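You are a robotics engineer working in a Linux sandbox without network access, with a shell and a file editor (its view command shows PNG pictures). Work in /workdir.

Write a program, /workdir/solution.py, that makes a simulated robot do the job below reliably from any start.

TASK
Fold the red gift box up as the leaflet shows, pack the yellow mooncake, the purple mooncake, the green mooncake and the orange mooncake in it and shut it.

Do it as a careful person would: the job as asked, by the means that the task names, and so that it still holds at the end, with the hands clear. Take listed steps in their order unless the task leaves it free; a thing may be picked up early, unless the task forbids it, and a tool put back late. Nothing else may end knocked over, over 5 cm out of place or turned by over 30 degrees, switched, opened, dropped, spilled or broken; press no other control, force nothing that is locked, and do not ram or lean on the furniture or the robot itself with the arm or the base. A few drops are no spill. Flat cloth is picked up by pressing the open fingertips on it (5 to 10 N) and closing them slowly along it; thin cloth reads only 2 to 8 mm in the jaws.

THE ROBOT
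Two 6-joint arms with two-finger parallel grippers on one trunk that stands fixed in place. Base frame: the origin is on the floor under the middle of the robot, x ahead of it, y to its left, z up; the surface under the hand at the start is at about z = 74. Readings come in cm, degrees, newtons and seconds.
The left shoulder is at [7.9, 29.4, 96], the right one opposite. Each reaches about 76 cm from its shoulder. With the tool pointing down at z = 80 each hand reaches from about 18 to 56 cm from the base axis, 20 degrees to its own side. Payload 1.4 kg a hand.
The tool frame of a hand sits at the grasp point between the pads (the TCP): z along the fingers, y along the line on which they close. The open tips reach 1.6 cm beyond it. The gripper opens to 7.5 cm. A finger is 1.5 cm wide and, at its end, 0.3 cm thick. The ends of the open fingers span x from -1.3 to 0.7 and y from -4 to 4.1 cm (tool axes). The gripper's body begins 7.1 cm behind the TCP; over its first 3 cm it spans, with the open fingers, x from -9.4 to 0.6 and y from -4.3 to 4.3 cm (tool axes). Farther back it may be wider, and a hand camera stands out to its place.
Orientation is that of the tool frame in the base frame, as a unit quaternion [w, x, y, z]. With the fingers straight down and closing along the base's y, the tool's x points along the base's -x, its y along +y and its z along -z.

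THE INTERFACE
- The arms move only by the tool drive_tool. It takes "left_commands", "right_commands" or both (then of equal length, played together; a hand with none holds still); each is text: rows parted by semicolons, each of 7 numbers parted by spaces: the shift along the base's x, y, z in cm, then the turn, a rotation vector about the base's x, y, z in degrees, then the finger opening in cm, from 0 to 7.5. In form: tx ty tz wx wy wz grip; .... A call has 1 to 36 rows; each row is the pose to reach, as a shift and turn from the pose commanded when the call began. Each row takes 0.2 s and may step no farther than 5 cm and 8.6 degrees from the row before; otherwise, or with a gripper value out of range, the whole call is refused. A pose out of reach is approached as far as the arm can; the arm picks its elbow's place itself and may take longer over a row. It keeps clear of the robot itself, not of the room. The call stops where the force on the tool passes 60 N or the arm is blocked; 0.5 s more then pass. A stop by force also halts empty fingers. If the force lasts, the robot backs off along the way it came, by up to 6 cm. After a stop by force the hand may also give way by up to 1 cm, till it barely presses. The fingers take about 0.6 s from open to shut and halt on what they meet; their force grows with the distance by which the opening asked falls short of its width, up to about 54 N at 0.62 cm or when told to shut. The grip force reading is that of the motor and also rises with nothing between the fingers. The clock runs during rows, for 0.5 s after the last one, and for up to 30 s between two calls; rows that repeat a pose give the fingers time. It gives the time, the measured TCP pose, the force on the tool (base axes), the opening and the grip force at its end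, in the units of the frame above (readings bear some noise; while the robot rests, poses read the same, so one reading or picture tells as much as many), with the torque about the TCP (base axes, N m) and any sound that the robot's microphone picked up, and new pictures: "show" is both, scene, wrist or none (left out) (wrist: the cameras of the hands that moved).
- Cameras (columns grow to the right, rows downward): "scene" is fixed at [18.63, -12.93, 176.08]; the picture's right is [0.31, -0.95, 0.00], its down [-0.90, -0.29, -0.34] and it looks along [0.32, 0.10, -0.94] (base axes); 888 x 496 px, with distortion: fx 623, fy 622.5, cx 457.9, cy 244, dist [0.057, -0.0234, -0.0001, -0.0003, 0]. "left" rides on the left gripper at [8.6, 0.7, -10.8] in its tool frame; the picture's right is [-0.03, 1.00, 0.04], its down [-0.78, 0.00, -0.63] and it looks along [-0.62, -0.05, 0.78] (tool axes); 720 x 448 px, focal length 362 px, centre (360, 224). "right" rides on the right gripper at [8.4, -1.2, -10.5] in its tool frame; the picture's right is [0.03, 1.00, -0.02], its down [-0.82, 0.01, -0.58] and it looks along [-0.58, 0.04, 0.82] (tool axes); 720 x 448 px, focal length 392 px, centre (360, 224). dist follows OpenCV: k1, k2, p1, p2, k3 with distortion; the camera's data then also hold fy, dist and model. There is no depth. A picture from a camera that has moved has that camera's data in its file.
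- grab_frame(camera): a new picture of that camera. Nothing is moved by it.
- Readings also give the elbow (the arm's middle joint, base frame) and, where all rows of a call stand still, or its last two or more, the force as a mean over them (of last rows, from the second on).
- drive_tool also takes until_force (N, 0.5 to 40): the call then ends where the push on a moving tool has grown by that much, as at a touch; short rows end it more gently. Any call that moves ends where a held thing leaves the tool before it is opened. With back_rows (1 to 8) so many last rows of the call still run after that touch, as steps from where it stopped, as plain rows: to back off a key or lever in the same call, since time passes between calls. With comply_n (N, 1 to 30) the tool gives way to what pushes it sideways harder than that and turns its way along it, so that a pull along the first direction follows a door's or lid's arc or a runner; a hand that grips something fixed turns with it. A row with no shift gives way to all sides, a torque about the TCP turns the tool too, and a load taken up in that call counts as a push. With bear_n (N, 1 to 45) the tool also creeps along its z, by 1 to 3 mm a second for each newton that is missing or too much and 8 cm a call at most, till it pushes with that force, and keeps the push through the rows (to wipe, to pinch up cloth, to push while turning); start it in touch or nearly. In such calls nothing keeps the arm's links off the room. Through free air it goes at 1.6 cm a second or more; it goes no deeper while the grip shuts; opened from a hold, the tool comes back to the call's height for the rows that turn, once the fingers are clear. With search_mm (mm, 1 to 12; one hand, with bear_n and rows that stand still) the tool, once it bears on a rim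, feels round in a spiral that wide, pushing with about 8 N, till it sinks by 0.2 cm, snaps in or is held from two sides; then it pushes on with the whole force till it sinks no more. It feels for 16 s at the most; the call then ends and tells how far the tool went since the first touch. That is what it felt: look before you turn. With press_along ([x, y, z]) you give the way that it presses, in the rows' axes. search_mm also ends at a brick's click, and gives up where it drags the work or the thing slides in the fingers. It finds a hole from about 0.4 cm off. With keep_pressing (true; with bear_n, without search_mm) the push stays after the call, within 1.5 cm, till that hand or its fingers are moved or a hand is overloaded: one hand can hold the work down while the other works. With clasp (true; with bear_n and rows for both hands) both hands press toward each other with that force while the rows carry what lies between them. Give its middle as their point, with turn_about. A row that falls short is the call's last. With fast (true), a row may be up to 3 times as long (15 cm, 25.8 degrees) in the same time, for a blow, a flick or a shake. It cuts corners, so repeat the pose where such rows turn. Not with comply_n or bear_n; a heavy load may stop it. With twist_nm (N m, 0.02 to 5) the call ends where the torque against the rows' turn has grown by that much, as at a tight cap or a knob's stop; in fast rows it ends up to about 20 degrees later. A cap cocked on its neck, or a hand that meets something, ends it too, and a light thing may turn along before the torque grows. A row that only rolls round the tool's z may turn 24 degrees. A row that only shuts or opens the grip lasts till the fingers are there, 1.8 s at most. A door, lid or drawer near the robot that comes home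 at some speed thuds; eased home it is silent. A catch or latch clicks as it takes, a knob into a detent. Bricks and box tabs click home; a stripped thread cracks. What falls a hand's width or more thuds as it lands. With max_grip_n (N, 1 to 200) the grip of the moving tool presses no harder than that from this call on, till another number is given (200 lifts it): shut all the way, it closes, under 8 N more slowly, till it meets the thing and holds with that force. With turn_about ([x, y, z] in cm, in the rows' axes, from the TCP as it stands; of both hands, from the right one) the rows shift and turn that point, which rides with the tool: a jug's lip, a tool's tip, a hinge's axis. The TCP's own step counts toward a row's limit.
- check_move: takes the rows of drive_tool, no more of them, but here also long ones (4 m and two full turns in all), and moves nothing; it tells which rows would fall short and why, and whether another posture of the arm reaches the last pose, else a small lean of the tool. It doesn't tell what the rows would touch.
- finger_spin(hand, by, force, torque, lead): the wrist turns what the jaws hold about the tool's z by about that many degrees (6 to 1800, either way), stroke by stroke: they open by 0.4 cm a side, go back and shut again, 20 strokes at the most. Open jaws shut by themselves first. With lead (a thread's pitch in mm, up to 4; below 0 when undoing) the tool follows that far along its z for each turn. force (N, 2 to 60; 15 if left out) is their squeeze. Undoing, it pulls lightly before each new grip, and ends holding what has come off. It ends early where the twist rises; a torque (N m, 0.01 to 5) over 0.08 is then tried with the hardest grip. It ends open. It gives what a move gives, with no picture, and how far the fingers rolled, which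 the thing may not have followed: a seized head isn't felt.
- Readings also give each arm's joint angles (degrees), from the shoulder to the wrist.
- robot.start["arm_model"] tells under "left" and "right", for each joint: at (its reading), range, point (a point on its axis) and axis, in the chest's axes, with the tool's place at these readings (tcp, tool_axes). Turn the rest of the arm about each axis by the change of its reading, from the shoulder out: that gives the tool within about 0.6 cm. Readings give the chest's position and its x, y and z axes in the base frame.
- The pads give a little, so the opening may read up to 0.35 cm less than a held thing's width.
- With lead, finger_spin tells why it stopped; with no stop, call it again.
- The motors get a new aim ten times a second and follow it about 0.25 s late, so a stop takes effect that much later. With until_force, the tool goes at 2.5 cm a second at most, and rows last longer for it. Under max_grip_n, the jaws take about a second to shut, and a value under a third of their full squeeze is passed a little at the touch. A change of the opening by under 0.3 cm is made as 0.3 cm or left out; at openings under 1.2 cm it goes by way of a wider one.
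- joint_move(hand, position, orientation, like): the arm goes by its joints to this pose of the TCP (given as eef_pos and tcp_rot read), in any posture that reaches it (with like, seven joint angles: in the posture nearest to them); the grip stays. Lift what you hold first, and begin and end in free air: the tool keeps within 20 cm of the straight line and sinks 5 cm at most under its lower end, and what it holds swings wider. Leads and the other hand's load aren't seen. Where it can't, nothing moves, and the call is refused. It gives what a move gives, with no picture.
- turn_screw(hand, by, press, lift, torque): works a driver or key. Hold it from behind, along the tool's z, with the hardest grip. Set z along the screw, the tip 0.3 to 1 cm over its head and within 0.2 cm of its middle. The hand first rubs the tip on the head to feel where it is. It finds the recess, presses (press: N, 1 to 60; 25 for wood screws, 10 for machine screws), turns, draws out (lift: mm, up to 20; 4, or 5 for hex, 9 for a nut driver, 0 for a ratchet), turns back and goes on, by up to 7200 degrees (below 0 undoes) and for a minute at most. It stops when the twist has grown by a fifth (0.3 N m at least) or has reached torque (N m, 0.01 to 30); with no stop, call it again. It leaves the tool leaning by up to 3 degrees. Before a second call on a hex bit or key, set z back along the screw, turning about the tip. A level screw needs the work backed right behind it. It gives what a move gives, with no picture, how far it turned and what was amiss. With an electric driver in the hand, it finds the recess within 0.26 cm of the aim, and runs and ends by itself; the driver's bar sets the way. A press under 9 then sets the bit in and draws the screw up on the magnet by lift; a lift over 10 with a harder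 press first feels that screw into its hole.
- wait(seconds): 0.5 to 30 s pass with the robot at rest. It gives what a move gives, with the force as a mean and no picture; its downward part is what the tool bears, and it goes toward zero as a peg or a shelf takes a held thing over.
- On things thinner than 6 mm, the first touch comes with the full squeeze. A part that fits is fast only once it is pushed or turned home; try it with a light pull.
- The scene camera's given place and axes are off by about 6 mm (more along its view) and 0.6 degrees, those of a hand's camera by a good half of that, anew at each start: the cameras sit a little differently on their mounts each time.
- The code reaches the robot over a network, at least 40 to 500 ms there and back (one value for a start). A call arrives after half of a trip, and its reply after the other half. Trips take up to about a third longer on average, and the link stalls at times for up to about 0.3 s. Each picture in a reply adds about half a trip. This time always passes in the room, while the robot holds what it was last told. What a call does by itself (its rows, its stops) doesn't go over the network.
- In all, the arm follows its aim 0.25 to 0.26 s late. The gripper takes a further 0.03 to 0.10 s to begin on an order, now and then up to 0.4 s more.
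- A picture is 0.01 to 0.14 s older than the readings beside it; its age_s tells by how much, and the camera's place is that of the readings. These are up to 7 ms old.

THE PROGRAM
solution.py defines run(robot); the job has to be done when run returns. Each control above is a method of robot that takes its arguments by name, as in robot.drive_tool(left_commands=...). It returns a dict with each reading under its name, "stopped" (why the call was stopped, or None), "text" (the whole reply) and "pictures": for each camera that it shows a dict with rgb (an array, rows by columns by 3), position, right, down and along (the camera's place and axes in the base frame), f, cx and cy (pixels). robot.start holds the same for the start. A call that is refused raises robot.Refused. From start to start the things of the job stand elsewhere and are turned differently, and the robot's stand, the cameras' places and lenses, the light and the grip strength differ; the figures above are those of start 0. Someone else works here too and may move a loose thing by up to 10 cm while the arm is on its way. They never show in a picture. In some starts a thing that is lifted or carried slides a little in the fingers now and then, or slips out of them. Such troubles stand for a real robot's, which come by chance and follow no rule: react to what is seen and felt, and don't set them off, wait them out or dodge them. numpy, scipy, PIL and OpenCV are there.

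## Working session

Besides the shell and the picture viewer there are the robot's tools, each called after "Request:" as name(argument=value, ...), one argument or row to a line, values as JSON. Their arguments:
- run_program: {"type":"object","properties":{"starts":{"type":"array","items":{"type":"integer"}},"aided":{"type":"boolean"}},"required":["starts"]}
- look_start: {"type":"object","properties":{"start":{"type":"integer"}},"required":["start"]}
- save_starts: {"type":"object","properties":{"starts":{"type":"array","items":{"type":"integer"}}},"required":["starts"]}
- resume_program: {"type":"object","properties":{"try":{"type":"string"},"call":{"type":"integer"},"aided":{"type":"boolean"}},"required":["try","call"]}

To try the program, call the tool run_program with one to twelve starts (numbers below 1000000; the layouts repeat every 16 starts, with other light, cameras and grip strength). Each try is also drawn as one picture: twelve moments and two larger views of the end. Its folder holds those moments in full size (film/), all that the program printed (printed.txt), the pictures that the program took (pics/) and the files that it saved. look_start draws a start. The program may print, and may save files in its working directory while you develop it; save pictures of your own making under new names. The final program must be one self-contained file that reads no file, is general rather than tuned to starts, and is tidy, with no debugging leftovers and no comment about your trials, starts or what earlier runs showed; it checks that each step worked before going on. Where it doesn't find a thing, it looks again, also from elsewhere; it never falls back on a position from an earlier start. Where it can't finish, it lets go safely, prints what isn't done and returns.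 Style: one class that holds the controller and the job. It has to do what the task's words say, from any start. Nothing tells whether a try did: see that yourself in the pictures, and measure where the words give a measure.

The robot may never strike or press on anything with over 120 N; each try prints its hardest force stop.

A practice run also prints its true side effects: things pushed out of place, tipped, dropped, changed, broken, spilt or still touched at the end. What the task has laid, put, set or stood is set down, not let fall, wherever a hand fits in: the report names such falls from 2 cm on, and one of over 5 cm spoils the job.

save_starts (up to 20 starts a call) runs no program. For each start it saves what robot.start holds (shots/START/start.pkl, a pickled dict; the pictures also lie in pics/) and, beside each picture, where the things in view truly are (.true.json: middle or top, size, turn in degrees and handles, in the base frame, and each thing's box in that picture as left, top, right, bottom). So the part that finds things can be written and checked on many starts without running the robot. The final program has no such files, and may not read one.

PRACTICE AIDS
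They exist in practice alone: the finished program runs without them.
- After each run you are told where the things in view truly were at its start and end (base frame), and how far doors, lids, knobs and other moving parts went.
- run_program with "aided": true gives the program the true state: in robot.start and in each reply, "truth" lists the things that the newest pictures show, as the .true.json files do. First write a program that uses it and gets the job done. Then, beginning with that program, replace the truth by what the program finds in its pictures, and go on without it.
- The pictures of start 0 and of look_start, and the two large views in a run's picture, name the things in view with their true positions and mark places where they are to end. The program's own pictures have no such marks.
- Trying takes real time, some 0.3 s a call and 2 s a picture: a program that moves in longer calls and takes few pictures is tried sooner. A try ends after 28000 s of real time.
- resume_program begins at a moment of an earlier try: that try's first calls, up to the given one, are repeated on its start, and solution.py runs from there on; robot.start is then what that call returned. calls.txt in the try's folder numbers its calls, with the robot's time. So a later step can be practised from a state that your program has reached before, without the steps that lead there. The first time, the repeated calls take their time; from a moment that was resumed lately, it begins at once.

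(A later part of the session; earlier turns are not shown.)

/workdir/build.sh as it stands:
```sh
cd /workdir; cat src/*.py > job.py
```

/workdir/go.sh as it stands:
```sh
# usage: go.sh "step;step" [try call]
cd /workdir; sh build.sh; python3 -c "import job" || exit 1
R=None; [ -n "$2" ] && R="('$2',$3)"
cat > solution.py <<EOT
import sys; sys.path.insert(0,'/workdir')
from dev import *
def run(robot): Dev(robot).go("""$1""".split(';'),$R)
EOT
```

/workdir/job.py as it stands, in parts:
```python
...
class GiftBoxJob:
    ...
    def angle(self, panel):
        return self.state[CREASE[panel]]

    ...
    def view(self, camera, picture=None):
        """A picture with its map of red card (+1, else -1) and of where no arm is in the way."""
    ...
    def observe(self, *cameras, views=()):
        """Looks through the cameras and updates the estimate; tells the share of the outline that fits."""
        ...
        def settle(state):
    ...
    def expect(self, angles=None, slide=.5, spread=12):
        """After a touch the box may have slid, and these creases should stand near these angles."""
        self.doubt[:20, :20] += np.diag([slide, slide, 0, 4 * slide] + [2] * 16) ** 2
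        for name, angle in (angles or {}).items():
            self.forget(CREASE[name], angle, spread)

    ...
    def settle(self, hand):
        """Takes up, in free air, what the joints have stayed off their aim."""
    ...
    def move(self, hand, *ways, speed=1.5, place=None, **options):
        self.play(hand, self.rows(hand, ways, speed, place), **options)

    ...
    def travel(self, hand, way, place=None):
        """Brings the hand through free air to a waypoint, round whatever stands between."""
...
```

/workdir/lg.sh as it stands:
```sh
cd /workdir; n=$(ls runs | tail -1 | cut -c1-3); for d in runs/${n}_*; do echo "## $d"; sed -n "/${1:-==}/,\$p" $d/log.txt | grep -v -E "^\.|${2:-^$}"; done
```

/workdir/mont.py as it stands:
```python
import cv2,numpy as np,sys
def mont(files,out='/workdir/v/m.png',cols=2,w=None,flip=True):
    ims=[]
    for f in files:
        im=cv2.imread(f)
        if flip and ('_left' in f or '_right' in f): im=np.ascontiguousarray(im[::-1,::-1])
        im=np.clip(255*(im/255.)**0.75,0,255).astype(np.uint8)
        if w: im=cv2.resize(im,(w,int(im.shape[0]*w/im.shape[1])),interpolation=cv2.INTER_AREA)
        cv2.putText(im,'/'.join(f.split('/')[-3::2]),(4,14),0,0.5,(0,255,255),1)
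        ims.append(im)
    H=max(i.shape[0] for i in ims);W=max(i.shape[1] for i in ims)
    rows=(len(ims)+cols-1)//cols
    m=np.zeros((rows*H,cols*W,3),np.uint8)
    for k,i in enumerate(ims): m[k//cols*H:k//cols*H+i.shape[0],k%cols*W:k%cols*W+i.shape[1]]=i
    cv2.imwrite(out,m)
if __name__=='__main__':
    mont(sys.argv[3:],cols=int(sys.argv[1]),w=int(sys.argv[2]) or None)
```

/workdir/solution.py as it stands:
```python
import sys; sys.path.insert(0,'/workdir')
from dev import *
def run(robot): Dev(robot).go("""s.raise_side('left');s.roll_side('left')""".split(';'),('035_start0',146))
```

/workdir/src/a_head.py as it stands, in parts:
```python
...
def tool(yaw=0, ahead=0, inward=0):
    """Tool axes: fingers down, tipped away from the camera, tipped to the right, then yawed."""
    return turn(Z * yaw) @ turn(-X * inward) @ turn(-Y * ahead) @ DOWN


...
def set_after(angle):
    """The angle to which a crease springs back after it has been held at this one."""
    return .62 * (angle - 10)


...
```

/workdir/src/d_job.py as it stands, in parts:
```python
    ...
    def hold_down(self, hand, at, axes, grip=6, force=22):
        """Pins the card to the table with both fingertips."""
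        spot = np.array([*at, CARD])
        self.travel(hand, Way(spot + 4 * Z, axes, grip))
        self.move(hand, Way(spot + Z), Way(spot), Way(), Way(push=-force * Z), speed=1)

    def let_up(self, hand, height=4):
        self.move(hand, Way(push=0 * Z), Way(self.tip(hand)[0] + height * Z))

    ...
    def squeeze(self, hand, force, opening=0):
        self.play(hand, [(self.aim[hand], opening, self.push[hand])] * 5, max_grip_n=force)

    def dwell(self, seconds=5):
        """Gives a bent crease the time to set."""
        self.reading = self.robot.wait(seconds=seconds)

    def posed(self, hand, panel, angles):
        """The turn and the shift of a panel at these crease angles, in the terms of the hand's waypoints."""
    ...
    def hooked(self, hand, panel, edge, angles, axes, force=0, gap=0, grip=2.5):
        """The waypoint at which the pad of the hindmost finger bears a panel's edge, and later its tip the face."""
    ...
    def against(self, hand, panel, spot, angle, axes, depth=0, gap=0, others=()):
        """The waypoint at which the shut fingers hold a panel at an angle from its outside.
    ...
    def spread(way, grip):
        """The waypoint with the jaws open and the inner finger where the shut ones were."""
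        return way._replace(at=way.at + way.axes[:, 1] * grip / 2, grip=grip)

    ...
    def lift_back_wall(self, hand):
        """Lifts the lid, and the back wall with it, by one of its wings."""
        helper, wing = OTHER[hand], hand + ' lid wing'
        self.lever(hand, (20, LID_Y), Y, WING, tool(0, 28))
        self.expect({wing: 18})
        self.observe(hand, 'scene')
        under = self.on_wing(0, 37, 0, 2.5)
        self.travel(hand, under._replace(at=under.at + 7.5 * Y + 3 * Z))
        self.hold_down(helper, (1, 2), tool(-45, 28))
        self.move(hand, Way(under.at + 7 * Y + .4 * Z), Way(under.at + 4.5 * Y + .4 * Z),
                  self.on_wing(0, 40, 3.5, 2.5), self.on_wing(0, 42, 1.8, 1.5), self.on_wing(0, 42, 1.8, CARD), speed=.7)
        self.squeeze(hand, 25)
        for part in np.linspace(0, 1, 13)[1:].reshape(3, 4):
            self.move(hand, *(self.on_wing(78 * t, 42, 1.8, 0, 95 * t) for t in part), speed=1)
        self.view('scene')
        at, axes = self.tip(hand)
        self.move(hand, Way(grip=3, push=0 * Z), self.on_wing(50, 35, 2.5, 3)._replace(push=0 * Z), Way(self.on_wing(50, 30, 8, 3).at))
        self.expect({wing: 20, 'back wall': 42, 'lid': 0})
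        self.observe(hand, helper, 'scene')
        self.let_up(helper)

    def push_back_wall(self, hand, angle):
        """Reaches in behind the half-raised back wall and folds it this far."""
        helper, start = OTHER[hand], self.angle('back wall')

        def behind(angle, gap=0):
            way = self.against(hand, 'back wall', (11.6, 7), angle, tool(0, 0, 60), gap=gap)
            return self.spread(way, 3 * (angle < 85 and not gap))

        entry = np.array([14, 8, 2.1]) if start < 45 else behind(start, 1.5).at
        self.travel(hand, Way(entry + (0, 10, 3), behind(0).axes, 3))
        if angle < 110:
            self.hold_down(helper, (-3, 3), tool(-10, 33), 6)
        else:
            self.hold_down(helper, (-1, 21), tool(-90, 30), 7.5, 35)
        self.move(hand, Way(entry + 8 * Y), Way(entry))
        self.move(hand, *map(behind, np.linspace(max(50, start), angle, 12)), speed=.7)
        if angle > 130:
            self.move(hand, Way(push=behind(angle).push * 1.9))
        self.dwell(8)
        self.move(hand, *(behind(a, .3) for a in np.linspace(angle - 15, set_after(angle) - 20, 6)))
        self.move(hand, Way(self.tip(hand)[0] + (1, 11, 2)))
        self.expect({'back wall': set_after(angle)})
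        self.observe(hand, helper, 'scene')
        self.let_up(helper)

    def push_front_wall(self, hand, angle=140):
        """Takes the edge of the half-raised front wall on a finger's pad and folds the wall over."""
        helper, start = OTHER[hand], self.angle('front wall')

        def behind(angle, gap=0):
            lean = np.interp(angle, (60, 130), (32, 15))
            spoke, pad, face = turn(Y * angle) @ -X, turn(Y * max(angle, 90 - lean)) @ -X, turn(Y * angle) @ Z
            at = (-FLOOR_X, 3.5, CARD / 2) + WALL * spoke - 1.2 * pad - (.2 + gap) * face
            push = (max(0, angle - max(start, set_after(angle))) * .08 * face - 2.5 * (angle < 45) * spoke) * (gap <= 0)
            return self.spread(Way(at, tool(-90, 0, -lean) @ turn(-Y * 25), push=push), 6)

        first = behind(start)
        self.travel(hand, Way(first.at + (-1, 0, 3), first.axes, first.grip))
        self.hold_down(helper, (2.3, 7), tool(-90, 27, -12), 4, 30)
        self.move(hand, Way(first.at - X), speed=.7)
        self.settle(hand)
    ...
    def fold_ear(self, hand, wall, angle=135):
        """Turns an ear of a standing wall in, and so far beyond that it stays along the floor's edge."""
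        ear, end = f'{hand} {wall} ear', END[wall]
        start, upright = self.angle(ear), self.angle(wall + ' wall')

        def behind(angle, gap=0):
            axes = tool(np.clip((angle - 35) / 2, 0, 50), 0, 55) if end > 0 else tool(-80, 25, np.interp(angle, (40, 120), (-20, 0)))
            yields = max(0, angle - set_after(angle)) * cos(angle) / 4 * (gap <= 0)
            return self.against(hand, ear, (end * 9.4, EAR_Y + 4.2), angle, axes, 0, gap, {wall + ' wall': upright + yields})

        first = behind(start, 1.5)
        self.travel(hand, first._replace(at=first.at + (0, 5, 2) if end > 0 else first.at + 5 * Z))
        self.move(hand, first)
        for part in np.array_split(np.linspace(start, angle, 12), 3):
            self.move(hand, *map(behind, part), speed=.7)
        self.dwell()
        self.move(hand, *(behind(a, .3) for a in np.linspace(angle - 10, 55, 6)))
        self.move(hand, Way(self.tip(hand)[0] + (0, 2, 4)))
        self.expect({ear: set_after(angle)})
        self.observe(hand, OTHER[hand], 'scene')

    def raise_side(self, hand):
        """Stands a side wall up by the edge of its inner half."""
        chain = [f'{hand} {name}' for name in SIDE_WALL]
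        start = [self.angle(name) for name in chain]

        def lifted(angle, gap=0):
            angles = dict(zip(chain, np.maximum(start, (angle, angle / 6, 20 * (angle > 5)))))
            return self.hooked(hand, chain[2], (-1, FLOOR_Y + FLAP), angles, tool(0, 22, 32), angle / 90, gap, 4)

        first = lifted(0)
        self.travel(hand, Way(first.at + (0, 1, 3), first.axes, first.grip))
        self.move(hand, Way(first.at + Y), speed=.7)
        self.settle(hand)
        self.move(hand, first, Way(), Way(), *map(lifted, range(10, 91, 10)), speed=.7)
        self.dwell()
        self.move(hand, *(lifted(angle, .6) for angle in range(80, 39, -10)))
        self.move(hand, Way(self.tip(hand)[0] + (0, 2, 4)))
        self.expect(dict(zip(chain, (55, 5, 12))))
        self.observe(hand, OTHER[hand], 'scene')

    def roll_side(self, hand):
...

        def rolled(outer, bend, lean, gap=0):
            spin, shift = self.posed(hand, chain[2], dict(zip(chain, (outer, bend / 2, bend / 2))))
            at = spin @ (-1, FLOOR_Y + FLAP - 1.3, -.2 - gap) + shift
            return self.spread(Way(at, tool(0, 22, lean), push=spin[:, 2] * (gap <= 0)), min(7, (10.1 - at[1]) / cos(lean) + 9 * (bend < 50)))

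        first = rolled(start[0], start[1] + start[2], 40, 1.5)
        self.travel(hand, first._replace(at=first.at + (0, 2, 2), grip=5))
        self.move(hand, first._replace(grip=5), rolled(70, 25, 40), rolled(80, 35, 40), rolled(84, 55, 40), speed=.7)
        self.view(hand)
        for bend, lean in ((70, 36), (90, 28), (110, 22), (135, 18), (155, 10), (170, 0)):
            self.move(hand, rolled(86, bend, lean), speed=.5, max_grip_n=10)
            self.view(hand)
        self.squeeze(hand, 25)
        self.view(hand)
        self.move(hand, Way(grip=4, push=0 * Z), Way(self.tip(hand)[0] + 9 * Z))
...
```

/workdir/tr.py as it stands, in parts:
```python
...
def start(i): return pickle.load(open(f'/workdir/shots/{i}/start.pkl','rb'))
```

Request:
resume_program(
  try="035_start0",
  call=146,
  aided=true,
)

```text
start 0: the program ran to its end; ended at 349 s after 35 calls; force stops 0; side effects: moon box is still touched; moon box left inner is still touched; picture: runs/037_start0/film.png
truly, at the start (base frame, cm): red gift box middle [41.1, 4.8, 74.2], turned -88.0 degrees; yellow mooncake middle [48.2, 31.4, 75.2], turned -49.0 degrees; red gift box inside top [41.5, 4.8, 74.3], turned -88.0 degrees; purple mooncake middle [59.1, -26.0, 75.2], turned -62.0 degrees; green mooncake middle [50.6, 41.9, 75.2], turned 158.0 degrees; orange mooncake middle [30.7, -20.9, 75.2], turned 83.0 degrees; red gift box right front ear middle [32.0, -7.8, 74.2], turned to -0.0 degrees (shut 90.0, open 0.0); red gift box front wall middle [31.6, 4.5, 74.2], turned to 0.0 degrees (shut 90.0, open 0.0); red gift box left front ear middle [31.3, 16.9, 74.2], turned to -0.0 degrees (shut 90.0, open 0.0); red gift box left wall top middle [40.6, 21.3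, 74.2], turned to 0.0 degrees (shut 90.0, open 0.0); red gift box left outer wall middle [40.7, 17.8, 74.2], turned to 0.0 degrees (shut 90.0, open 0.0); red gift box left inner wall middle [40.5, 24.7, 74.2], turned to 0.0 degrees (shut 90.0, open 0.0); red gift box right outer wall middle [41.5, -8.2, 74.2], turned to 0.0 degrees (shut 90.0, open 0.0); red gift box right wall top middle [41.6, -11.7, 74.2], turned to 0.0 degrees (shut 90.0, open 0.0); red gift box right inner wall middle [41.7, -15.1, 74.2], turned to 0.0 degrees (shut 90.0, open 0.0); red gift box left back ear middle [50.1, 17.4, 74.2], turned to 0.0 degrees (shut 90.0, open 0.0)
truly, at the end (base frame, cm): red gift box middle [39.8, 5.1, 74.2], turned -84.0 degrees; yellow mooncake middle [48.2, 31.4, 75.2], turned -49.0 degrees; red gift box inside top [40.2, 5.2, 74.3], turned -84.0 degrees; purple mooncake middle [59.1, -26.0, 75.2], turned -62.0 degrees; green mooncake middle [50.6, 41.9, 75.2], turned 158.0 degrees; orange mooncake middle [30.7, -20.9, 75.2], turned 83.0 degrees; red gift box left inner wall middle [38.6, 17.2, 83.8], turned to 24.7 degrees (shut 90.0, open 0.0); red gift box right outer wall middle [41.1, -7.8, 74.2], turned to 0.0 degrees (shut 90.0, open 0.0); red gift box right back ear middle [48.4, -6.4, 77.0], turned to -0.9 degrees (shut 90.0, open 0.0); red gift box left wall top middle [38.6, 17.3, 80.4], turned to 1.9 degrees (shut 90.0, open 0.0); red gift box right wall top middle [41.5, -11.3, 74.2], turned to -0.2 degrees (shut 90.0, open 0.0); red gift box back wall middle [47.2, 5.9, 77.2], turned to 71.5 degrees (shut 90.0, open 0.0); red gift box right front ear middle [33.2, -8.0, 76.9], turned to -1.0 degrees (shut 90.0, open 0.0); red gift box left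 front ear middle [33.6, 14.4, 78.2], turned to 82.6 degrees (shut 90.0, open 0.0); red gift box left lid wing middle [48.3, 16.9, 86.5], turned to 20.7 degrees (shut 90.0, open 0.0); red gift box left outer wall middle [38.7, 16.1, 77.1], turned to 68.2 degrees (shut 90.0, open 0.0)
truly, parts that move: red gift box right front ear turns from 90 (shut) to 0 (open) degrees: -0 at the start, -1 to -0 on the way, -1 at the end; red gift box front wall turns from 90 (shut) to 0 (open) degrees: 0 at the start, 0 to 62.6 on the way, 62.6 at the end; red gift box left front ear turns from 90 (shut) to 0 (open) degrees: -0 at the start, -0 to 94.7 on the way, 82.6 at the end; red gift box left wall top turns from 90 (shut) to 0 (open) degrees: 0 at the start, -0.7 to 14 on the way, 1.9 at the end; red gift box left outer wall turns from 90 (shut) to 0 (open) degrees: 0 at the start, 0 to 92.1 on the way, 68.2 at the end; red gift box left inner wall turns from 90 (shut) to 0 (open) degrees: 0 at the start, 0 to 45.2 on the way, 24.7 at the end; red gift box right outer wall turns from 90 (shut) to 0 (open) degrees: 0 at the start, 0 to 0 on the way, 0 at the end; red gift box right wall top turns from 90 (shut) to 0 (open) degrees: 0 at the start, -0.2 to 0 on the way, -0.2 at the end
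```

```bash
cd /workdir && sh lg.sh == settle; python3 mont.py 3 480 $(ls runs/037_start0/pics/*_left.png | sed -n '2,10p')
```

```text
## runs/037_start0
== s.raise_side('left') from call 146 t 299.7
 148 raise_sid l -1.4,21.4,1.3 e -0.4,-0.1,0.0 w4.1  
 154 raise_sid l -0.4,5.2,12.2 e 0.6,-0.0,-0.1 w4.1  lwt=9 liw=22 low=92 lbe=96 lfe=95
 156 raise_sid l -0.4,16.4,9.8 e 0.6,0.3,-0.1 w4.1  lwt=1 liw=11 low=50 lbe=80 lfe=83
 157 raise_sid l 0.3,18.6,14.1 e 0.7,0.2,0.3 w4.1  
 160 OBS lrs 0.91 -0.0,-0.5,-0.2,-0.5 fw=67(63) bw=70 lfe=85 lbe=80 llw=20 low=51 liw=9? 0.4s
== s.roll_side('left') from call 160 t 328.1
 162 roll_side l -1.3,8.5,8.8 e -0.3,0.0,-0.3 w4.5  liw=8 low=87 lbe=88 lfe=88
 164 roll_side l -1.0,7.5,8.2 e -0.0,-0.4,0.5 w5.5  lwt=-1 low=92 lbe=94 lfe=93
 166 roll_side l -1.0,7.8,6.1 e 0.0,0.2,-0.2 w5.8  low=83 lbe=87 lfe=86
 168 roll_side l -1.1,7.7,5.3 e -0.1,0.2,0.5 w5.5  lwt=2 liw=14
 170 roll_side l -0.9,7.9,5.0 e 0.1,-0.0,1.8 w4.7  low=86
 172 roll_side l -0.8,8.1,4.5 e 0.2,-0.4,2.2 w3.8  lwt=4 liw=20 lfe=88
 173 view lwt=7 liw=25 low=84 lfe=86
 174 roll_side l -0.7,9.1,3.8 e 0.3,0.1,1.8 w3.9  lwt=12 liw=39 low=79 lfe=84
 175 view lbe=85
 176 squeeze l -0.7,9.8,3.5 e 0.3,0.7,1.6 w3.9  lwt=14 liw=45 low=73
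 178 roll_side l -0.5,9.8,12.8 e 0.2,-0.0,0.3 w4.0  lwt=2 liw=25 low=69
 181 OBS lrs 0.80 0.1,-0.5,-0.2,-0.4 fw=66 bw=70 lfe=85 lbe=80 llw=20 low=63(68) lwt=92?(2) liw=95?(25) 0.4s
```

View /workdir/v/m.png

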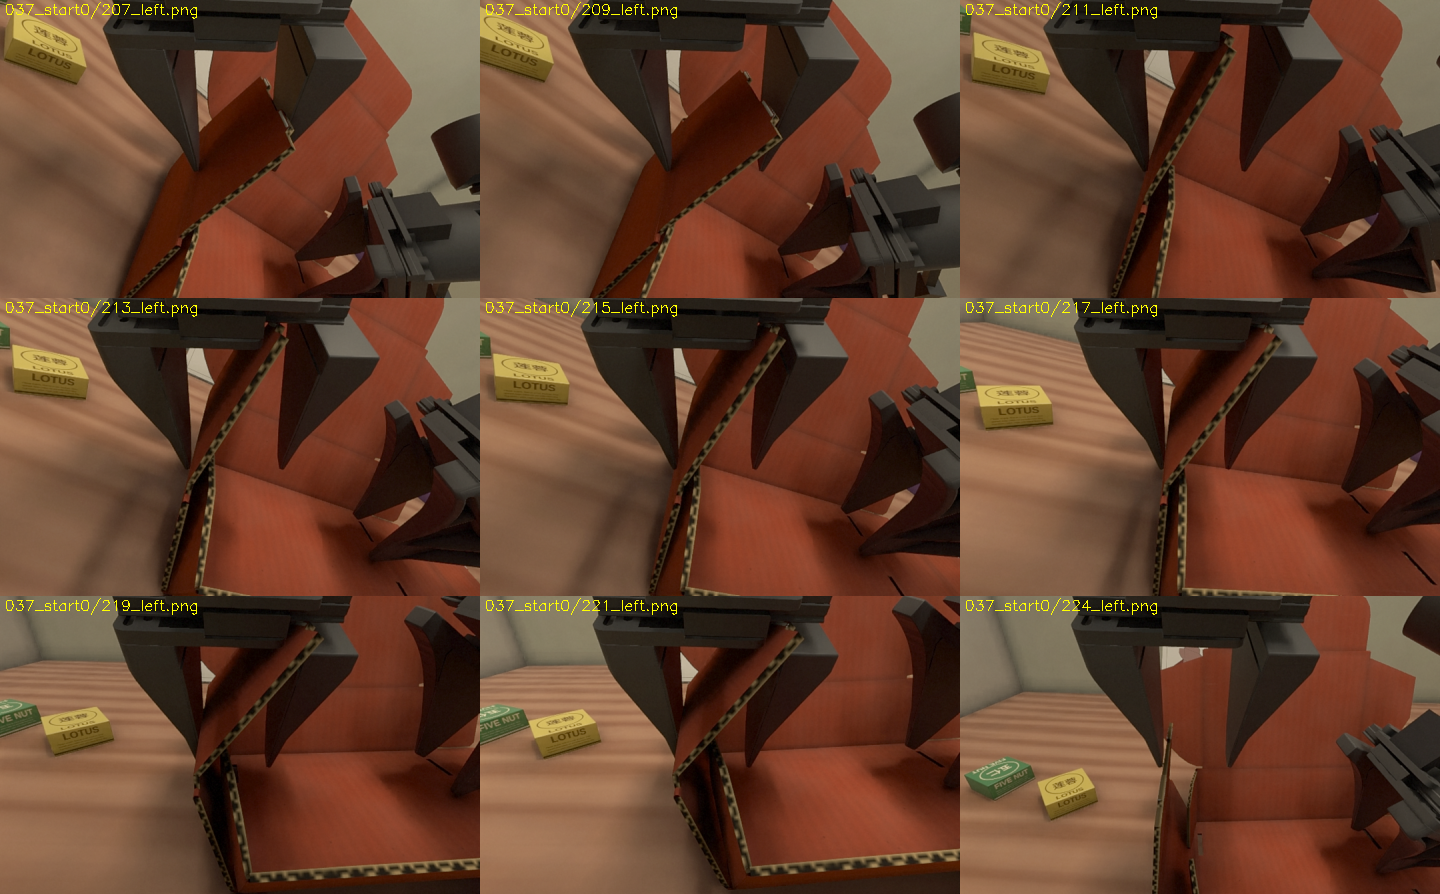

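```bash
cd /workdir && python3 - <<'E'
s=open('src/d_job.py').read()
a=s.index("        def rolled(outer"); b=s.index("        self.squeeze(hand, 25)\n        self.view(hand)")
s=s[:a]+'''        def rolled(outer, bend, lean, gap=0):
            top = max(bend / 3, bend - 90)
            spin, shift = self.posed(hand, chain[2], dict(zip(chain, (outer, top, bend - top))))
            at = spin @ (-1, FLOOR_Y + FLAP - 1.9, -.2 - gap) + shift
            return self.spread(Way(at, tool(0, 22, lean), push=-2 * Z * (gap <= 0)), (10.1 - at[1]) / cos(lean) if bend > 95 else 6)

        first = rolled(start[0], start[1] + start[2], 40, 1.5)
        self.travel(hand, first._replace(at=first.at + (0, 2, 2)))
        self.move(hand, first, rolled(60, 20, 40), rolled(70, 25, 40), rolled(82, 28, 40), rolled(87, 50, 40), speed=.7)
        self.view(hand)
        for bend, lean in ((70, 36), (90, 30), (110, 24), (135, 18), (155, 10), (170, 0)):
            self.move(hand, rolled(88, bend, lean), speed=.5, max_grip_n=10)
            self.view(hand)
'''+s[b:]
open('src/d_job.py','w').write(s)
E
sh go.sh "s.roll_side('left')" 037_start0 160
```

```text
(no output)
```

Request:
resume_program(
  try="037_start0",
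  call=160,
  aided=true,
)

```text
start 0: the program ran to its end; ended at 356 s after 21 calls; force stops 0; side effects: moon box is still touched; picture: runs/038_start0/film.png
truly, at the start (base frame, cm): red gift box middle [41.1, 4.8, 74.2], turned -88.0 degrees; yellow mooncake middle [48.2, 31.4, 75.2], turned -49.0 degrees; red gift box inside top [41.5, 4.8, 74.3], turned -88.0 degrees; purple mooncake middle [59.1, -26.0, 75.2], turned -62.0 degrees; green mooncake middle [50.6, 41.9, 75.2], turned 158.0 degrees; orange mooncake middle [30.7, -20.9, 75.2], turned 83.0 degrees; red gift box right front ear middle [32.0, -7.8, 74.2], turned to -0.0 degrees (shut 90.0, open 0.0); red gift box front wall middle [31.6, 4.5, 74.2], turned to 0.0 degrees (shut 90.0, open 0.0); red gift box left front ear middle [31.3, 16.9, 74.2], turned to -0.0 degrees (shut 90.0, open 0.0); red gift box left wall top middle [40.6, 21.3, 74.2], turned to 0.0 degrees (shut 90.0, open 0.0); red gift box left outer wall middle [40.7, 17.8, 74.2], turned to 0.0 degrees (shut 90.0, open 0.0); red gift box left inner wall middle [40.5, 24.7, 74.2], turned to 0.0 degrees (shut 90.0, open 0.0); red gift box right outer wall middle [41.5, -8.2, 74.2], turned to 0.0 degrees (shut 90.0, open 0.0); red gift box right wall top middle [41.6, -11.7, 74.2], turned to 0.0 degrees (shut 90.0, open 0.0); red gift box right inner wall middle [41.7, -15.1, 74.2], turned to 0.0 degrees (shut 90.0, open 0.0); red gift box left back ear middle [50.1, 17.4, 74.2], turned to 0.0 degrees (shut 90.0, open 0.0)
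truly, at the end (base frame, cm): red gift box middle [39.8, 5.1, 74.2], turned -84.0 degrees; yellow mooncake middle [48.2, 31.4, 75.2], turned -49.0 degrees; red gift box inside top [40.2, 5.1, 74.3], turned -84.0 degrees; purple mooncake middle [59.1, -26.0, 75.2], turned -62.0 degrees; green mooncake middle [50.6, 41.9, 75.2], turned 158.0 degrees; orange mooncake middle [30.7, -20.9, 75.2], turned 83.0 degrees; red gift box right outer wall middle [41.1, -7.8, 74.2], turned to 0.0 degrees (shut 90.0, open 0.0); red gift box right back ear middle [49.0, -6.4, 76.8], turned to -0.9 degrees (shut 90.0, open 0.0); red gift box left inner wall middle [38.7, 16.7, 83.5], turned to 20.8 degrees (shut 90.0, open 0.0); red gift box right wall top middle [41.4, -11.3, 74.2], turned to -0.2 degrees (shut 90.0, open 0.0); red gift box back wall middle [47.8, 5.9, 76.9], turned to 59.4 degrees (shut 90.0, open 0.0); red gift box right front ear middle [33.0, -8.0, 76.7], turned to -1.0 degrees (shut 90.0, open 0.0); red gift box left wall top middle [38.6, 17.7, 80.2], turned to 23.2 degrees (shut 90.0, open 0.0); red gift box front wall middle [31.8, 4.3, 76.8], turned to 58.2 degrees (shut 90.0, open 0.0); red gift box right inner wall middle [41.8, -14.7, 74.2], turned to 0.2 degrees (shut 90.0, open 0.0); red gift box left front ear middle [33.4, 14.1, 78.3], turned to 88.9 degrees (shut 90.0, open 0.0)
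truly, parts that move: red gift box right front ear turns from 90 (shut) to 0 (open) degrees: -0 at the start, -1 to -0 on the way, -1 at the end; red gift box front wall turns from 90 (shut) to 0 (open) degrees: 0 at the start, 0 to 62.6 on the way, 58.2 at the end; red gift box left front ear turns from 90 (shut) to 0 (open) degrees: -0 at the start, -0 to 148.1 on the way, 88.9 at the end; red gift box left wall top turns from 90 (shut) to 0 (open) degrees: 0 at the start, 0 to 43 on the way, 23.2 at the end; red gift box left outer wall turns from 90 (shut) to 0 (open) degrees: 0 at the start, 0 to 110.2 on the way, 110.2 at the end; red gift box left inner wall turns from 90 (shut) to 0 (open) degrees: 0 at the start, 0 to 39.7 on the way, 20.8 at the end; red gift box right outer wall turns from 90 (shut) to 0 (open) degrees: 0 at the start, 0 to 0 on the way, 0 at the end; red gift box right wall top turns from 90 (shut) to 0 (open) degrees: 0 at the start, -0.2 to 0 on the way, -0.2 at the end
```

```bash
cd /workdir && sh lg.sh == settle; python3 mont.py 3 480 $(ls runs/038_start0/pics/*_left.png | sed -n '1,9p')
```

```text
## runs/038_start0
== s.roll_side('left') from call 160 t 328.6
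 162 roll_side l -1.7,10.1,7.5 e -0.7,0.7,-0.8 w6.0  liw=19 lwt=9 low=96 lfe=102 lbe=108
 164 roll_side l -1.7,8.8,6.8 e -0.7,0.4,-0.4 w6.0  liw=27 bw=69 lwt=17 low=100 lfe=113 lbe=128
 166 roll_side l -1.6,8.1,5.9 e -0.6,0.0,-0.1 w6.0  liw=34 bw=67 lwt=30 low=103 lfe=122 lbe=134
 168 roll_side l -1.5,7.3,5.6 e -0.5,-0.5,0.6 w5.1  liw=37 bw=64 lwt=38 low=106 lfe=133 lbe=141
 170 roll_side l -1.4,6.7,5.6 e -0.4,-1.4,1.8 w4.3  bw=62 lfe=136
 172 roll_side l -1.3,6.5,5.5 e -0.3,-2.2,2.6 w3.6  lwt=42 low=108 lfe=143
 174 roll_side l -1.1,6.3,5.7 e -0.1,-2.8,3.2 w3.4  lfe=147 lbe=148
 176 squeeze l -1.0,6.5,5.8 e -0.0,-2.6,3.2 w2.9  liw=40 bw=60
 178 roll_side l -0.6,6.4,15.2 e 0.4,-0.1,0.4 w4.0  liw=21 lwt=23 fw=58 lfe=89
 181 OBS lrs 0.84 0.3,-0.7,-0.2,-0.6 fw=67(58) bw=61 lfe=86 lbe=86 llw=21 low=64 lwt=80?(23) liw=90?(21) 0.4s
```

View /workdir/v/m.png

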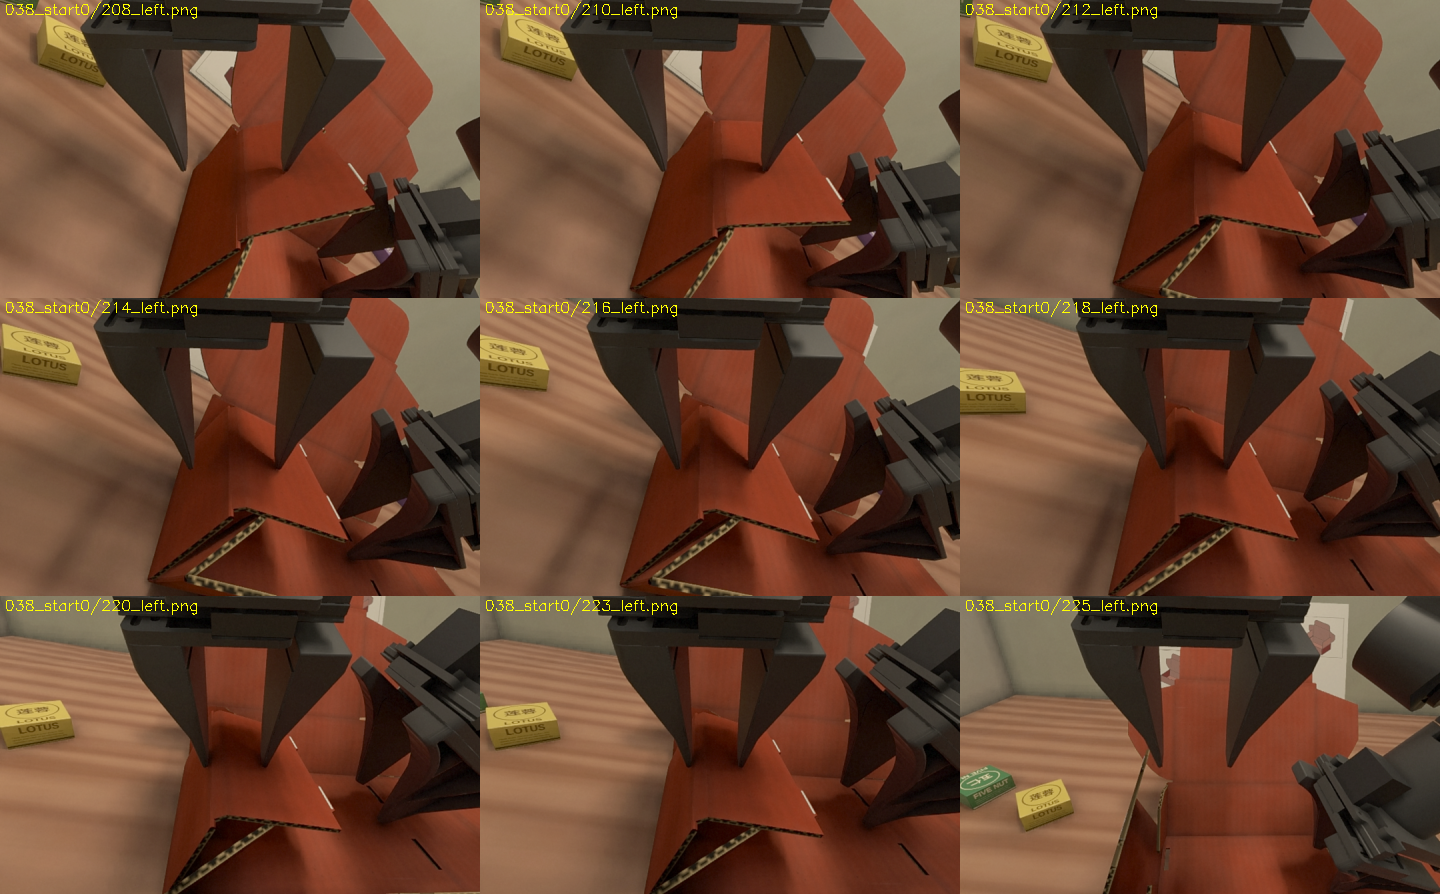

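```bash
cd /workdir && python3 - <<'E'
s=open('src/d_job.py').read()
s=s.replace("FLOOR_Y + FLAP - 1.9, -.2 - gap)","FLOOR_Y + FLAP - 1.4, -.2 - gap)").replace("push=-2 * Z * (gap <= 0)), (10.1","push=-3 * Z * (bend > 100)), (10.1")
s=s.replace("self.move(hand, first, rolled(60, 20, 40), rolled(70, 25, 40), rolled(82, 28, 40), rolled(87, 50, 40), speed=.7)","self.move(hand, first)\n        self.settle(hand)\n        self.move(hand, rolled(55, 15, 40), rolled(60, 20, 40), rolled(70, 25, 40), rolled(82, 28, 40), rolled(86, 50, 40), speed=.7)")
open('src/d_job.py','w').write(s)
E
sh go.sh "s.roll_side('left')" 037_start0 160
```

```text
(no output)
```

Request:
resume_program(
  try="037_start0",
  call=160,
  aided=true,
)

```text
start 0: the program ran to its end; ended at 360 s after 26 calls; force stops 0; side effects: moon box is still touched; picture: runs/039_start0/film.png
truly, at the start (base frame, cm): red gift box middle [41.1, 4.8, 74.2], turned -88.0 degrees; yellow mooncake middle [48.2, 31.4, 75.2], turned -49.0 degrees; red gift box inside top [41.5, 4.8, 74.3], turned -88.0 degrees; purple mooncake middle [59.1, -26.0, 75.2], turned -62.0 degrees; green mooncake middle [50.6, 41.9, 75.2], turned 158.0 degrees; orange mooncake middle [30.7, -20.9, 75.2], turned 83.0 degrees; red gift box right front ear middle [32.0, -7.8, 74.2], turned to -0.0 degrees (shut 90.0, open 0.0); red gift box front wall middle [31.6, 4.5, 74.2], turned to 0.0 degrees (shut 90.0, open 0.0); red gift box left front ear middle [31.3, 16.9, 74.2], turned to -0.0 degrees (shut 90.0, open 0.0); red gift box left wall top middle [40.6, 21.3, 74.2], turned to 0.0 degrees (shut 90.0, open 0.0); red gift box left outer wall middle [40.7, 17.8, 74.2], turned to 0.0 degrees (shut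 90.0, open 0.0); red gift box left inner wall middle [40.5, 24.7, 74.2], turned to 0.0 degrees (shut 90.0, open 0.0); red gift box right outer wall middle [41.5, -8.2, 74.2], turned to 0.0 degrees (shut 90.0, open 0.0); red gift box right wall top middle [41.6, -11.7, 74.2], turned to 0.0 degrees (shut 90.0, open 0.0); red gift box right inner wall middle [41.7, -15.1, 74.2], turned to 0.0 degrees (shut 90.0, open 0.0); red gift box left back ear middle [50.1, 17.4, 74.2], turned to 0.0 degrees (shut 90.0, open 0.0)
truly, at the end (base frame, cm): red gift box middle [39.8, 5.1, 74.2], turned -84.0 degrees; yellow mooncake middle [48.2, 31.4, 75.2], turned -49.0 degrees; red gift box inside top [40.2, 5.1, 74.3], turned -84.0 degrees; purple mooncake middle [59.1, -26.0, 75.2], turned -62.0 degrees; green mooncake middle [50.6, 41.9, 75.2], turned 158.0 degrees; orange mooncake middle [30.7, -20.9, 75.2], turned 83.0 degrees; red gift box right outer wall middle [41.1, -7.8, 74.2], turned to 0.0 degrees (shut 90.0, open 0.0); red gift box right back ear middle [48.7, -6.4, 76.9], turned to -0.9 degrees (shut 90.0, open 0.0); red gift box right wall top middle [41.5, -11.3, 74.2], turned to -0.2 degrees (shut 90.0, open 0.0); red gift box left inner wall middle [38.6, 17.4, 82.9], turned to 50.2 degrees (shut 90.0, open 0.0); red gift box back wall middle [47.5, 5.9, 77.1], turned to 65.7 degrees (shut 90.0, open 0.0); red gift box right front ear middle [33.3, -8.0, 76.9], turned to -1.0 degrees (shut 90.0, open 0.0); red gift box front wall middle [32.0, 4.3, 77.0], turned to 63.0 degrees (shut 90.0, open 0.0); red gift box right inner wall middle [41.8, -14.7, 74.2], turned to 0.2 degrees (shut 90.0, open 0.0); red gift box left wall top middle [38.5, 18.5, 79.7],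 turned to 8.0 degrees (shut 90.0, open 0.0); red gift box left lid wing middle [49.5, 17.0, 86.1], turned to 20.7 degrees (shut 90.0, open 0.0)
truly, parts that move: red gift box right front ear turns from 90 (shut) to 0 (open) degrees: -0 at the start, -1 to -0 on the way, -1 at the end; red gift box front wall turns from 90 (shut) to 0 (open) degrees: 0 at the start, 0 to 63 on the way, 63 at the end; red gift box left front ear turns from 90 (shut) to 0 (open) degrees: -0 at the start, -0 to 111.5 on the way, 109.5 at the end; red gift box left wall top turns from 90 (shut) to 0 (open) degrees: 0 at the start, 0 to 21.3 on the way, 8 at the end; red gift box left outer wall turns from 90 (shut) to 0 (open) degrees: 0 at the start, 0 to 99.5 on the way, 98.9 at the end; red gift box left inner wall turns from 90 (shut) to 0 (open) degrees: 0 at the start, 0 to 87.2 on the way, 50.2 at the end; red gift box right outer wall turns from 90 (shut) to 0 (open) degrees: 0 at the start, 0 to 0 on the way, 0 at the end; red gift box right wall top turns from 90 (shut) to 0 (open) degrees: 0 at the start, -0.2 to 0 on the way, -0.2 at the end
```

```bash
cd /workdir && sh lg.sh == settle; python3 mont.py 3 480 $(ls runs/039_start0/pics/*_left.png | sed -n '1,9p')
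```

```text
## runs/039_start0
== s.roll_side('left') from call 160 t 328.6
 162 roll_side l -1.4,20.1,6.9 e -0.4,-0.2,-0.0 w6.0  
 167 roll_side l -1.2,9.4,8.7 e -0.2,0.1,-0.0 w6.0  liw=20 lwt=9 low=95 lfe=100 lbe=105
 169 roll_side l -1.0,7.7,7.7 e 0.0,-0.2,0.3 w6.0  liw=29 bw=70 lwt=18 low=99 lfe=109 lbe=120
 171 roll_side l -0.8,7.1,6.8 e 0.2,-0.5,0.7 w6.0  liw=42 lwt=21 lfe=112
 172 view bw=68
 173 roll_side l -0.8,7.1,5.9 e 0.2,-0.5,1.1 w5.7  liw=69 lwt=12 lfe=109 lbe=118
 174 view liw=71 lbe=114
 175 roll_side l -0.7,7.0,5.7 e 0.3,-1.0,2.4 w5.0  liw=80 lwt=8 lfe=104 lbe=108
 177 roll_side l -0.8,6.9,5.6 e 0.2,-1.6,3.1 w4.8  bw=66
 179 roll_side l -0.7,6.9,5.9 e 0.3,-2.2,3.8 w4.5  liw=82
 181 squeeze l -0.6,7.0,5.9 e 0.4,-2.1,3.8 w4.3  liw=87 lwt=2 lfe=110 lbe=111
 183 roll_side l -0.0,6.8,15.3 e 0.5,-0.2,0.4 w3.9  liw=50 lwt=8
 186 OBS lrs 0.83 0.1,-0.5,-0.2,-0.7 fw=67(63) bw=66 lfe=85 lbe=80 llw=21 low=48 lwt=87?(8) liw=88?(50) 0.4s
```

View /workdir/v/m.png

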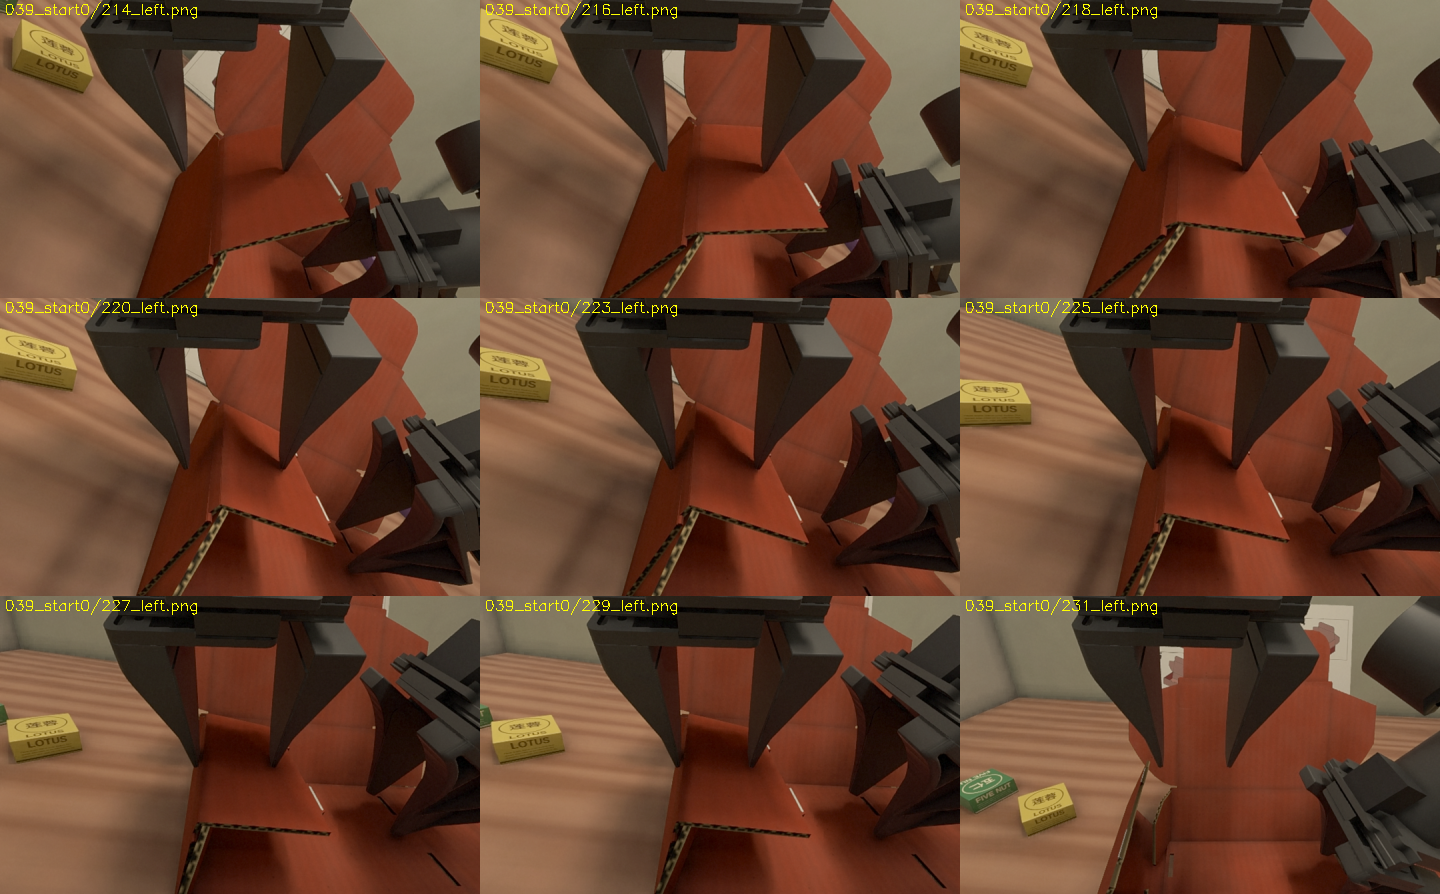

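```bash
cd /workdir && grep -h -E "wait|rest" runs/03[01]*/log.txt | head -20; python3 - <<'E'
s=open('src/d_job.py').read()
a=s.index("    def push_back_wall"); b=s.index("    def raise_side")
s=s[:a]+'''    def push_back_wall(self, hand, angle):
        """Reaches in behind the half-raised back wall and folds it this far."""
        helper, start = OTHER[hand], self.angle('back wall')

        def behind(angle, gap=0):
            axes = tool(0, 0, np.interp(angle, (115, 138), (60, 15)))
            return self.spread(self.against(hand, 'back wall', (11.6, 7), angle, axes, gap=gap), 3 * (angle < 85 and not gap))

        entry = np.array([14, 8, 2.1]) if start < 45 else behind(start, 1.5).at
        self.travel(hand, Way(entry + (0, 10, 3), behind(0).axes, 3))
        if angle < 110:
            self.hold_down(helper, (-3, 3), tool(-10, 33), 6)
        else:
            self.hold_down(helper, (-1, 21), tool(-90, 30), 7.5, 35)
        self.move(hand, Way(entry + 8 * Y), Way(entry))
        self.move(hand, *map(behind, np.linspace(max(50, start), angle, 12)), speed=.7)
        if angle > 130:
            self.move(hand, behind(150)._replace(push=(-10, 0, -33)))
        self.dwell(8)
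        self.move(hand, *(behind(a, .3) for a in np.linspace(angle, set_after(angle) - 10, 8)))
        self.move(hand, Way(self.tip(hand)[0] + (1, 11, 2)))
        self.expect({'back wall': set_after(angle)})
        self.observe(hand, helper, 'scene')
        self.let_up(helper)

    def push_front_wall(self, hand):
        """Takes the edge of the half-raised front wall on a finger's pad and folds the wall over."""
        helper, start, axes = OTHER[hand], self.angle('front wall'), tool(-90, 22, -30)

        def behind(angle, gap=0):
            force = .08 * max(0, angle - max(start, set_after(angle)))
            return self.hooked(hand, 'front wall', (-FLOOR_X - WALL, 3.5), {'front wall': angle}, axes, force, gap, 5)

        first = behind(start)
        self.travel(hand, Way(first.at + (-1, 0, 3), axes, first.grip))
        self.hold_down(helper, (3.8, 7), tool(-90, 27, -5), 3.5, 30)
        self.move(hand, Way(first.at - X), speed=.7)
        self.settle(hand)
        self.move(hand, first, Way(), Way(), *map(behind, np.linspace(start, 137, 16)), speed=.7)
        self.move(hand, behind(150)._replace(push=(12, 0, -33)))
        self.dwell(8)
        self.move(hand, *(behind(angle, .5) for angle in range(140, 70, -15)))
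        self.move(hand, Way(self.tip(hand)[0] + (-1, 0, 3)))
        self.expect({'front wall': 88})
        self.observe(hand, helper, 'scene')
        self.let_up(helper)

    def fold_ear(self, hand, wall, angle=135):
        """Turns an ear of a standing wall in, and so far beyond that it stays along the floor's edge."""
        ear, end = f'{hand} {wall} ear', END[wall]
        start, upright = self.angle(ear), self.angle(wall + ' wall')

        def behind(angle, gap=0):
            axes = tool(np.clip((angle - 35) / 2, 0, 50), 0, 55) if end > 0 else tool(-80, 25, np.interp(angle, (40, 120), (-20, 0)))
            return self.against(hand, ear, (end * 9, EAR_Y + 4.2), angle, axes, 0, gap, {wall + ' wall': 90 if angle > start else upright})

        first = behind(start, 1.5)
        self.travel(hand, first._replace(at=first.at + (0, 5, 2) if end > 0 else first.at + 5 * Z))
        self.move(hand, first)
        for part in np.array_split(np.linspace(start, angle, 12), 3):
            self.move(hand, *map(behind, part), speed=.7)
        self.dwell()
        self.move(hand, *(behind(a, .3) for a in np.linspace(angle - 10, 55, 6)))
        self.move(hand, Way(self.tip(hand)[0] + (0, 2, 4)))
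        self.expect({ear: set_after(angle)})
        self.observe(hand, OTHER[hand], 'scene')

'''+s[b:]
open('src/d_job.py','w').write(s)
E
sh go.sh "s.park('right');s.lever('left',(-6.4,-4),-X,WALL,tool(-90,20),38,15);s.expect({'front wall':17});s.observe('left','scene');s.push_front_wall('left');s.push_back_wall('left',138)" 029_start0 62
```

```text
rest 59.4
rest 59.8
rest 61.0
rest 63.3
wait 4 128.2
rest 70.2
wait 25 129.8
rest 72.9
```

Request:
resume_program(
  try="029_start0",
  call=62,
  aided=true,
)

```text
start 0: the program ran to its end; ended at 241 s after 44 calls; force stops 0; side effects: none; picture: runs/040_start0/film.png
truly, at the start (base frame, cm): red gift box middle [41.1, 4.8, 74.2], turned -88.0 degrees; yellow mooncake middle [48.2, 31.4, 75.2], turned -49.0 degrees; red gift box inside top [41.5, 4.8, 74.3], turned -88.0 degrees; purple mooncake middle [59.1, -26.0, 75.2], turned -62.0 degrees; green mooncake middle [50.6, 41.9, 75.2], turned 158.0 degrees; orange mooncake middle [30.7, -20.9, 75.2], turned 83.0 degrees; red gift box right front ear middle [32.0, -7.8, 74.2], turned to -0.0 degrees (shut 90.0, open 0.0); red gift box front wall middle [31.6, 4.5, 74.2], turned to 0.0 degrees (shut 90.0, open 0.0); red gift box left front ear middle [31.3, 16.9, 74.2], turned to -0.0 degrees (shut 90.0, open 0.0); red gift box left wall top middle [40.6, 21.3, 74.2], turned to 0.0 degrees (shut 90.0, open 0.0); red gift box left outer wall middle [40.7, 17.8, 74.2], turned to 0.0 degrees (shut 90.0, open 0.0); red gift box left inner wall middle [40.5, 24.7, 74.2], turned to 0.0 degrees (shut 90.0, open 0.0); red gift box right outer wall middle [41.5, -8.2, 74.2], turned to 0.0 degrees (shut 90.0, open 0.0); red gift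 box right wall top middle [41.6, -11.7, 74.2], turned to 0.0 degrees (shut 90.0, open 0.0); red gift box right inner wall middle [41.7, -15.1, 74.2], turned to 0.0 degrees (shut 90.0, open 0.0); red gift box left back ear middle [50.1, 17.4, 74.2], turned to 0.0 degrees (shut 90.0, open 0.0)
truly, at the end (base frame, cm): red gift box middle [40.0, 5.3, 74.2], turned -86.0 degrees; yellow mooncake middle [48.2, 31.4, 75.2], turned -49.0 degrees; red gift box inside top [40.4, 5.3, 74.3], turned -86.0 degrees; purple mooncake middle [59.1, -26.0, 75.2], turned -62.0 degrees; green mooncake middle [50.6, 41.9, 75.2], turned 158.0 degrees; orange mooncake middle [30.7, -20.9, 75.2], turned 83.0 degrees; red gift box right inner wall middle [41.2, -14.6, 74.2], turned to 0.2 degrees (shut 90.0, open 0.0); red gift box right wall top middle [41.0, -11.2, 74.2], turned to -0.2 degrees (shut 90.0, open 0.0); red gift box left back ear middle [47.0, 17.6, 77.4], turned to -35.7 degrees (shut 90.0, open 0.0); red gift box right outer wall middle [40.8, -7.7, 74.2], turned to 0.0 degrees (shut 90.0, open 0.0); red gift box right front ear middle [31.9, -7.6, 75.9], turned to 0.0 degrees (shut 90.0, open 0.0); red gift box left lid wing middle [43.6, 16.4, 86.7], turned to 20.7 degrees (shut 90.0, open 0.0); red gift box right back ear middle [48.5, -6.0, 77.4], turned to -36.4 degrees (shut 90.0, open 0.0); red gift box left inner wall middle [38.7, 25.2, 74.2], turned to 0.1 degrees (shut 90.0, open 0.0); red gift box left wall top middle [38.9, 21.7, 74.2], turned to 0.1 degrees (shut 90.0, open 0.0); red gift box right lid wing middle [45.8, -5.4, 86.8], turned to 0.0 degrees (shut 90.0, open 0.0)
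truly, parts that move: red gift box right front ear turns from 90 (shut) to 0 (open) degrees: -0 at the start, -0 to -0 on the way, 0 at the end; red gift box front wall turns from 90 (shut) to 0 (open) degrees: 0 at the start, 0 to 66.6 on the way, 34.4 at the end; red gift box left front ear turns from 90 (shut) to 0 (open) degrees: -0 at the start, -0 to -0 on the way, 0 at the end; red gift box left wall top turns from 90 (shut) to 0 (open) degrees: 0 at the start, 0 to 0.1 on the way, 0.1 at the end; red gift box left outer wall turns from 90 (shut) to 0 (open) degrees: 0 at the start, -0.1 to 0.1 on the way, 0 at the end; red gift box left inner wall turns from 90 (shut) to 0 (open) degrees: 0 at the start, 0 to 0.1 on the way, 0.1 at the end; red gift box right outer wall turns from 90 (shut) to 0 (open) degrees: 0 at the start, 0 to 1.6 on the way, 0 at the end; red gift box right wall top turns from 90 (shut) to 0 (open) degrees: 0 at the start, -0.2 to 0 on the way, -0.2 at the end
```

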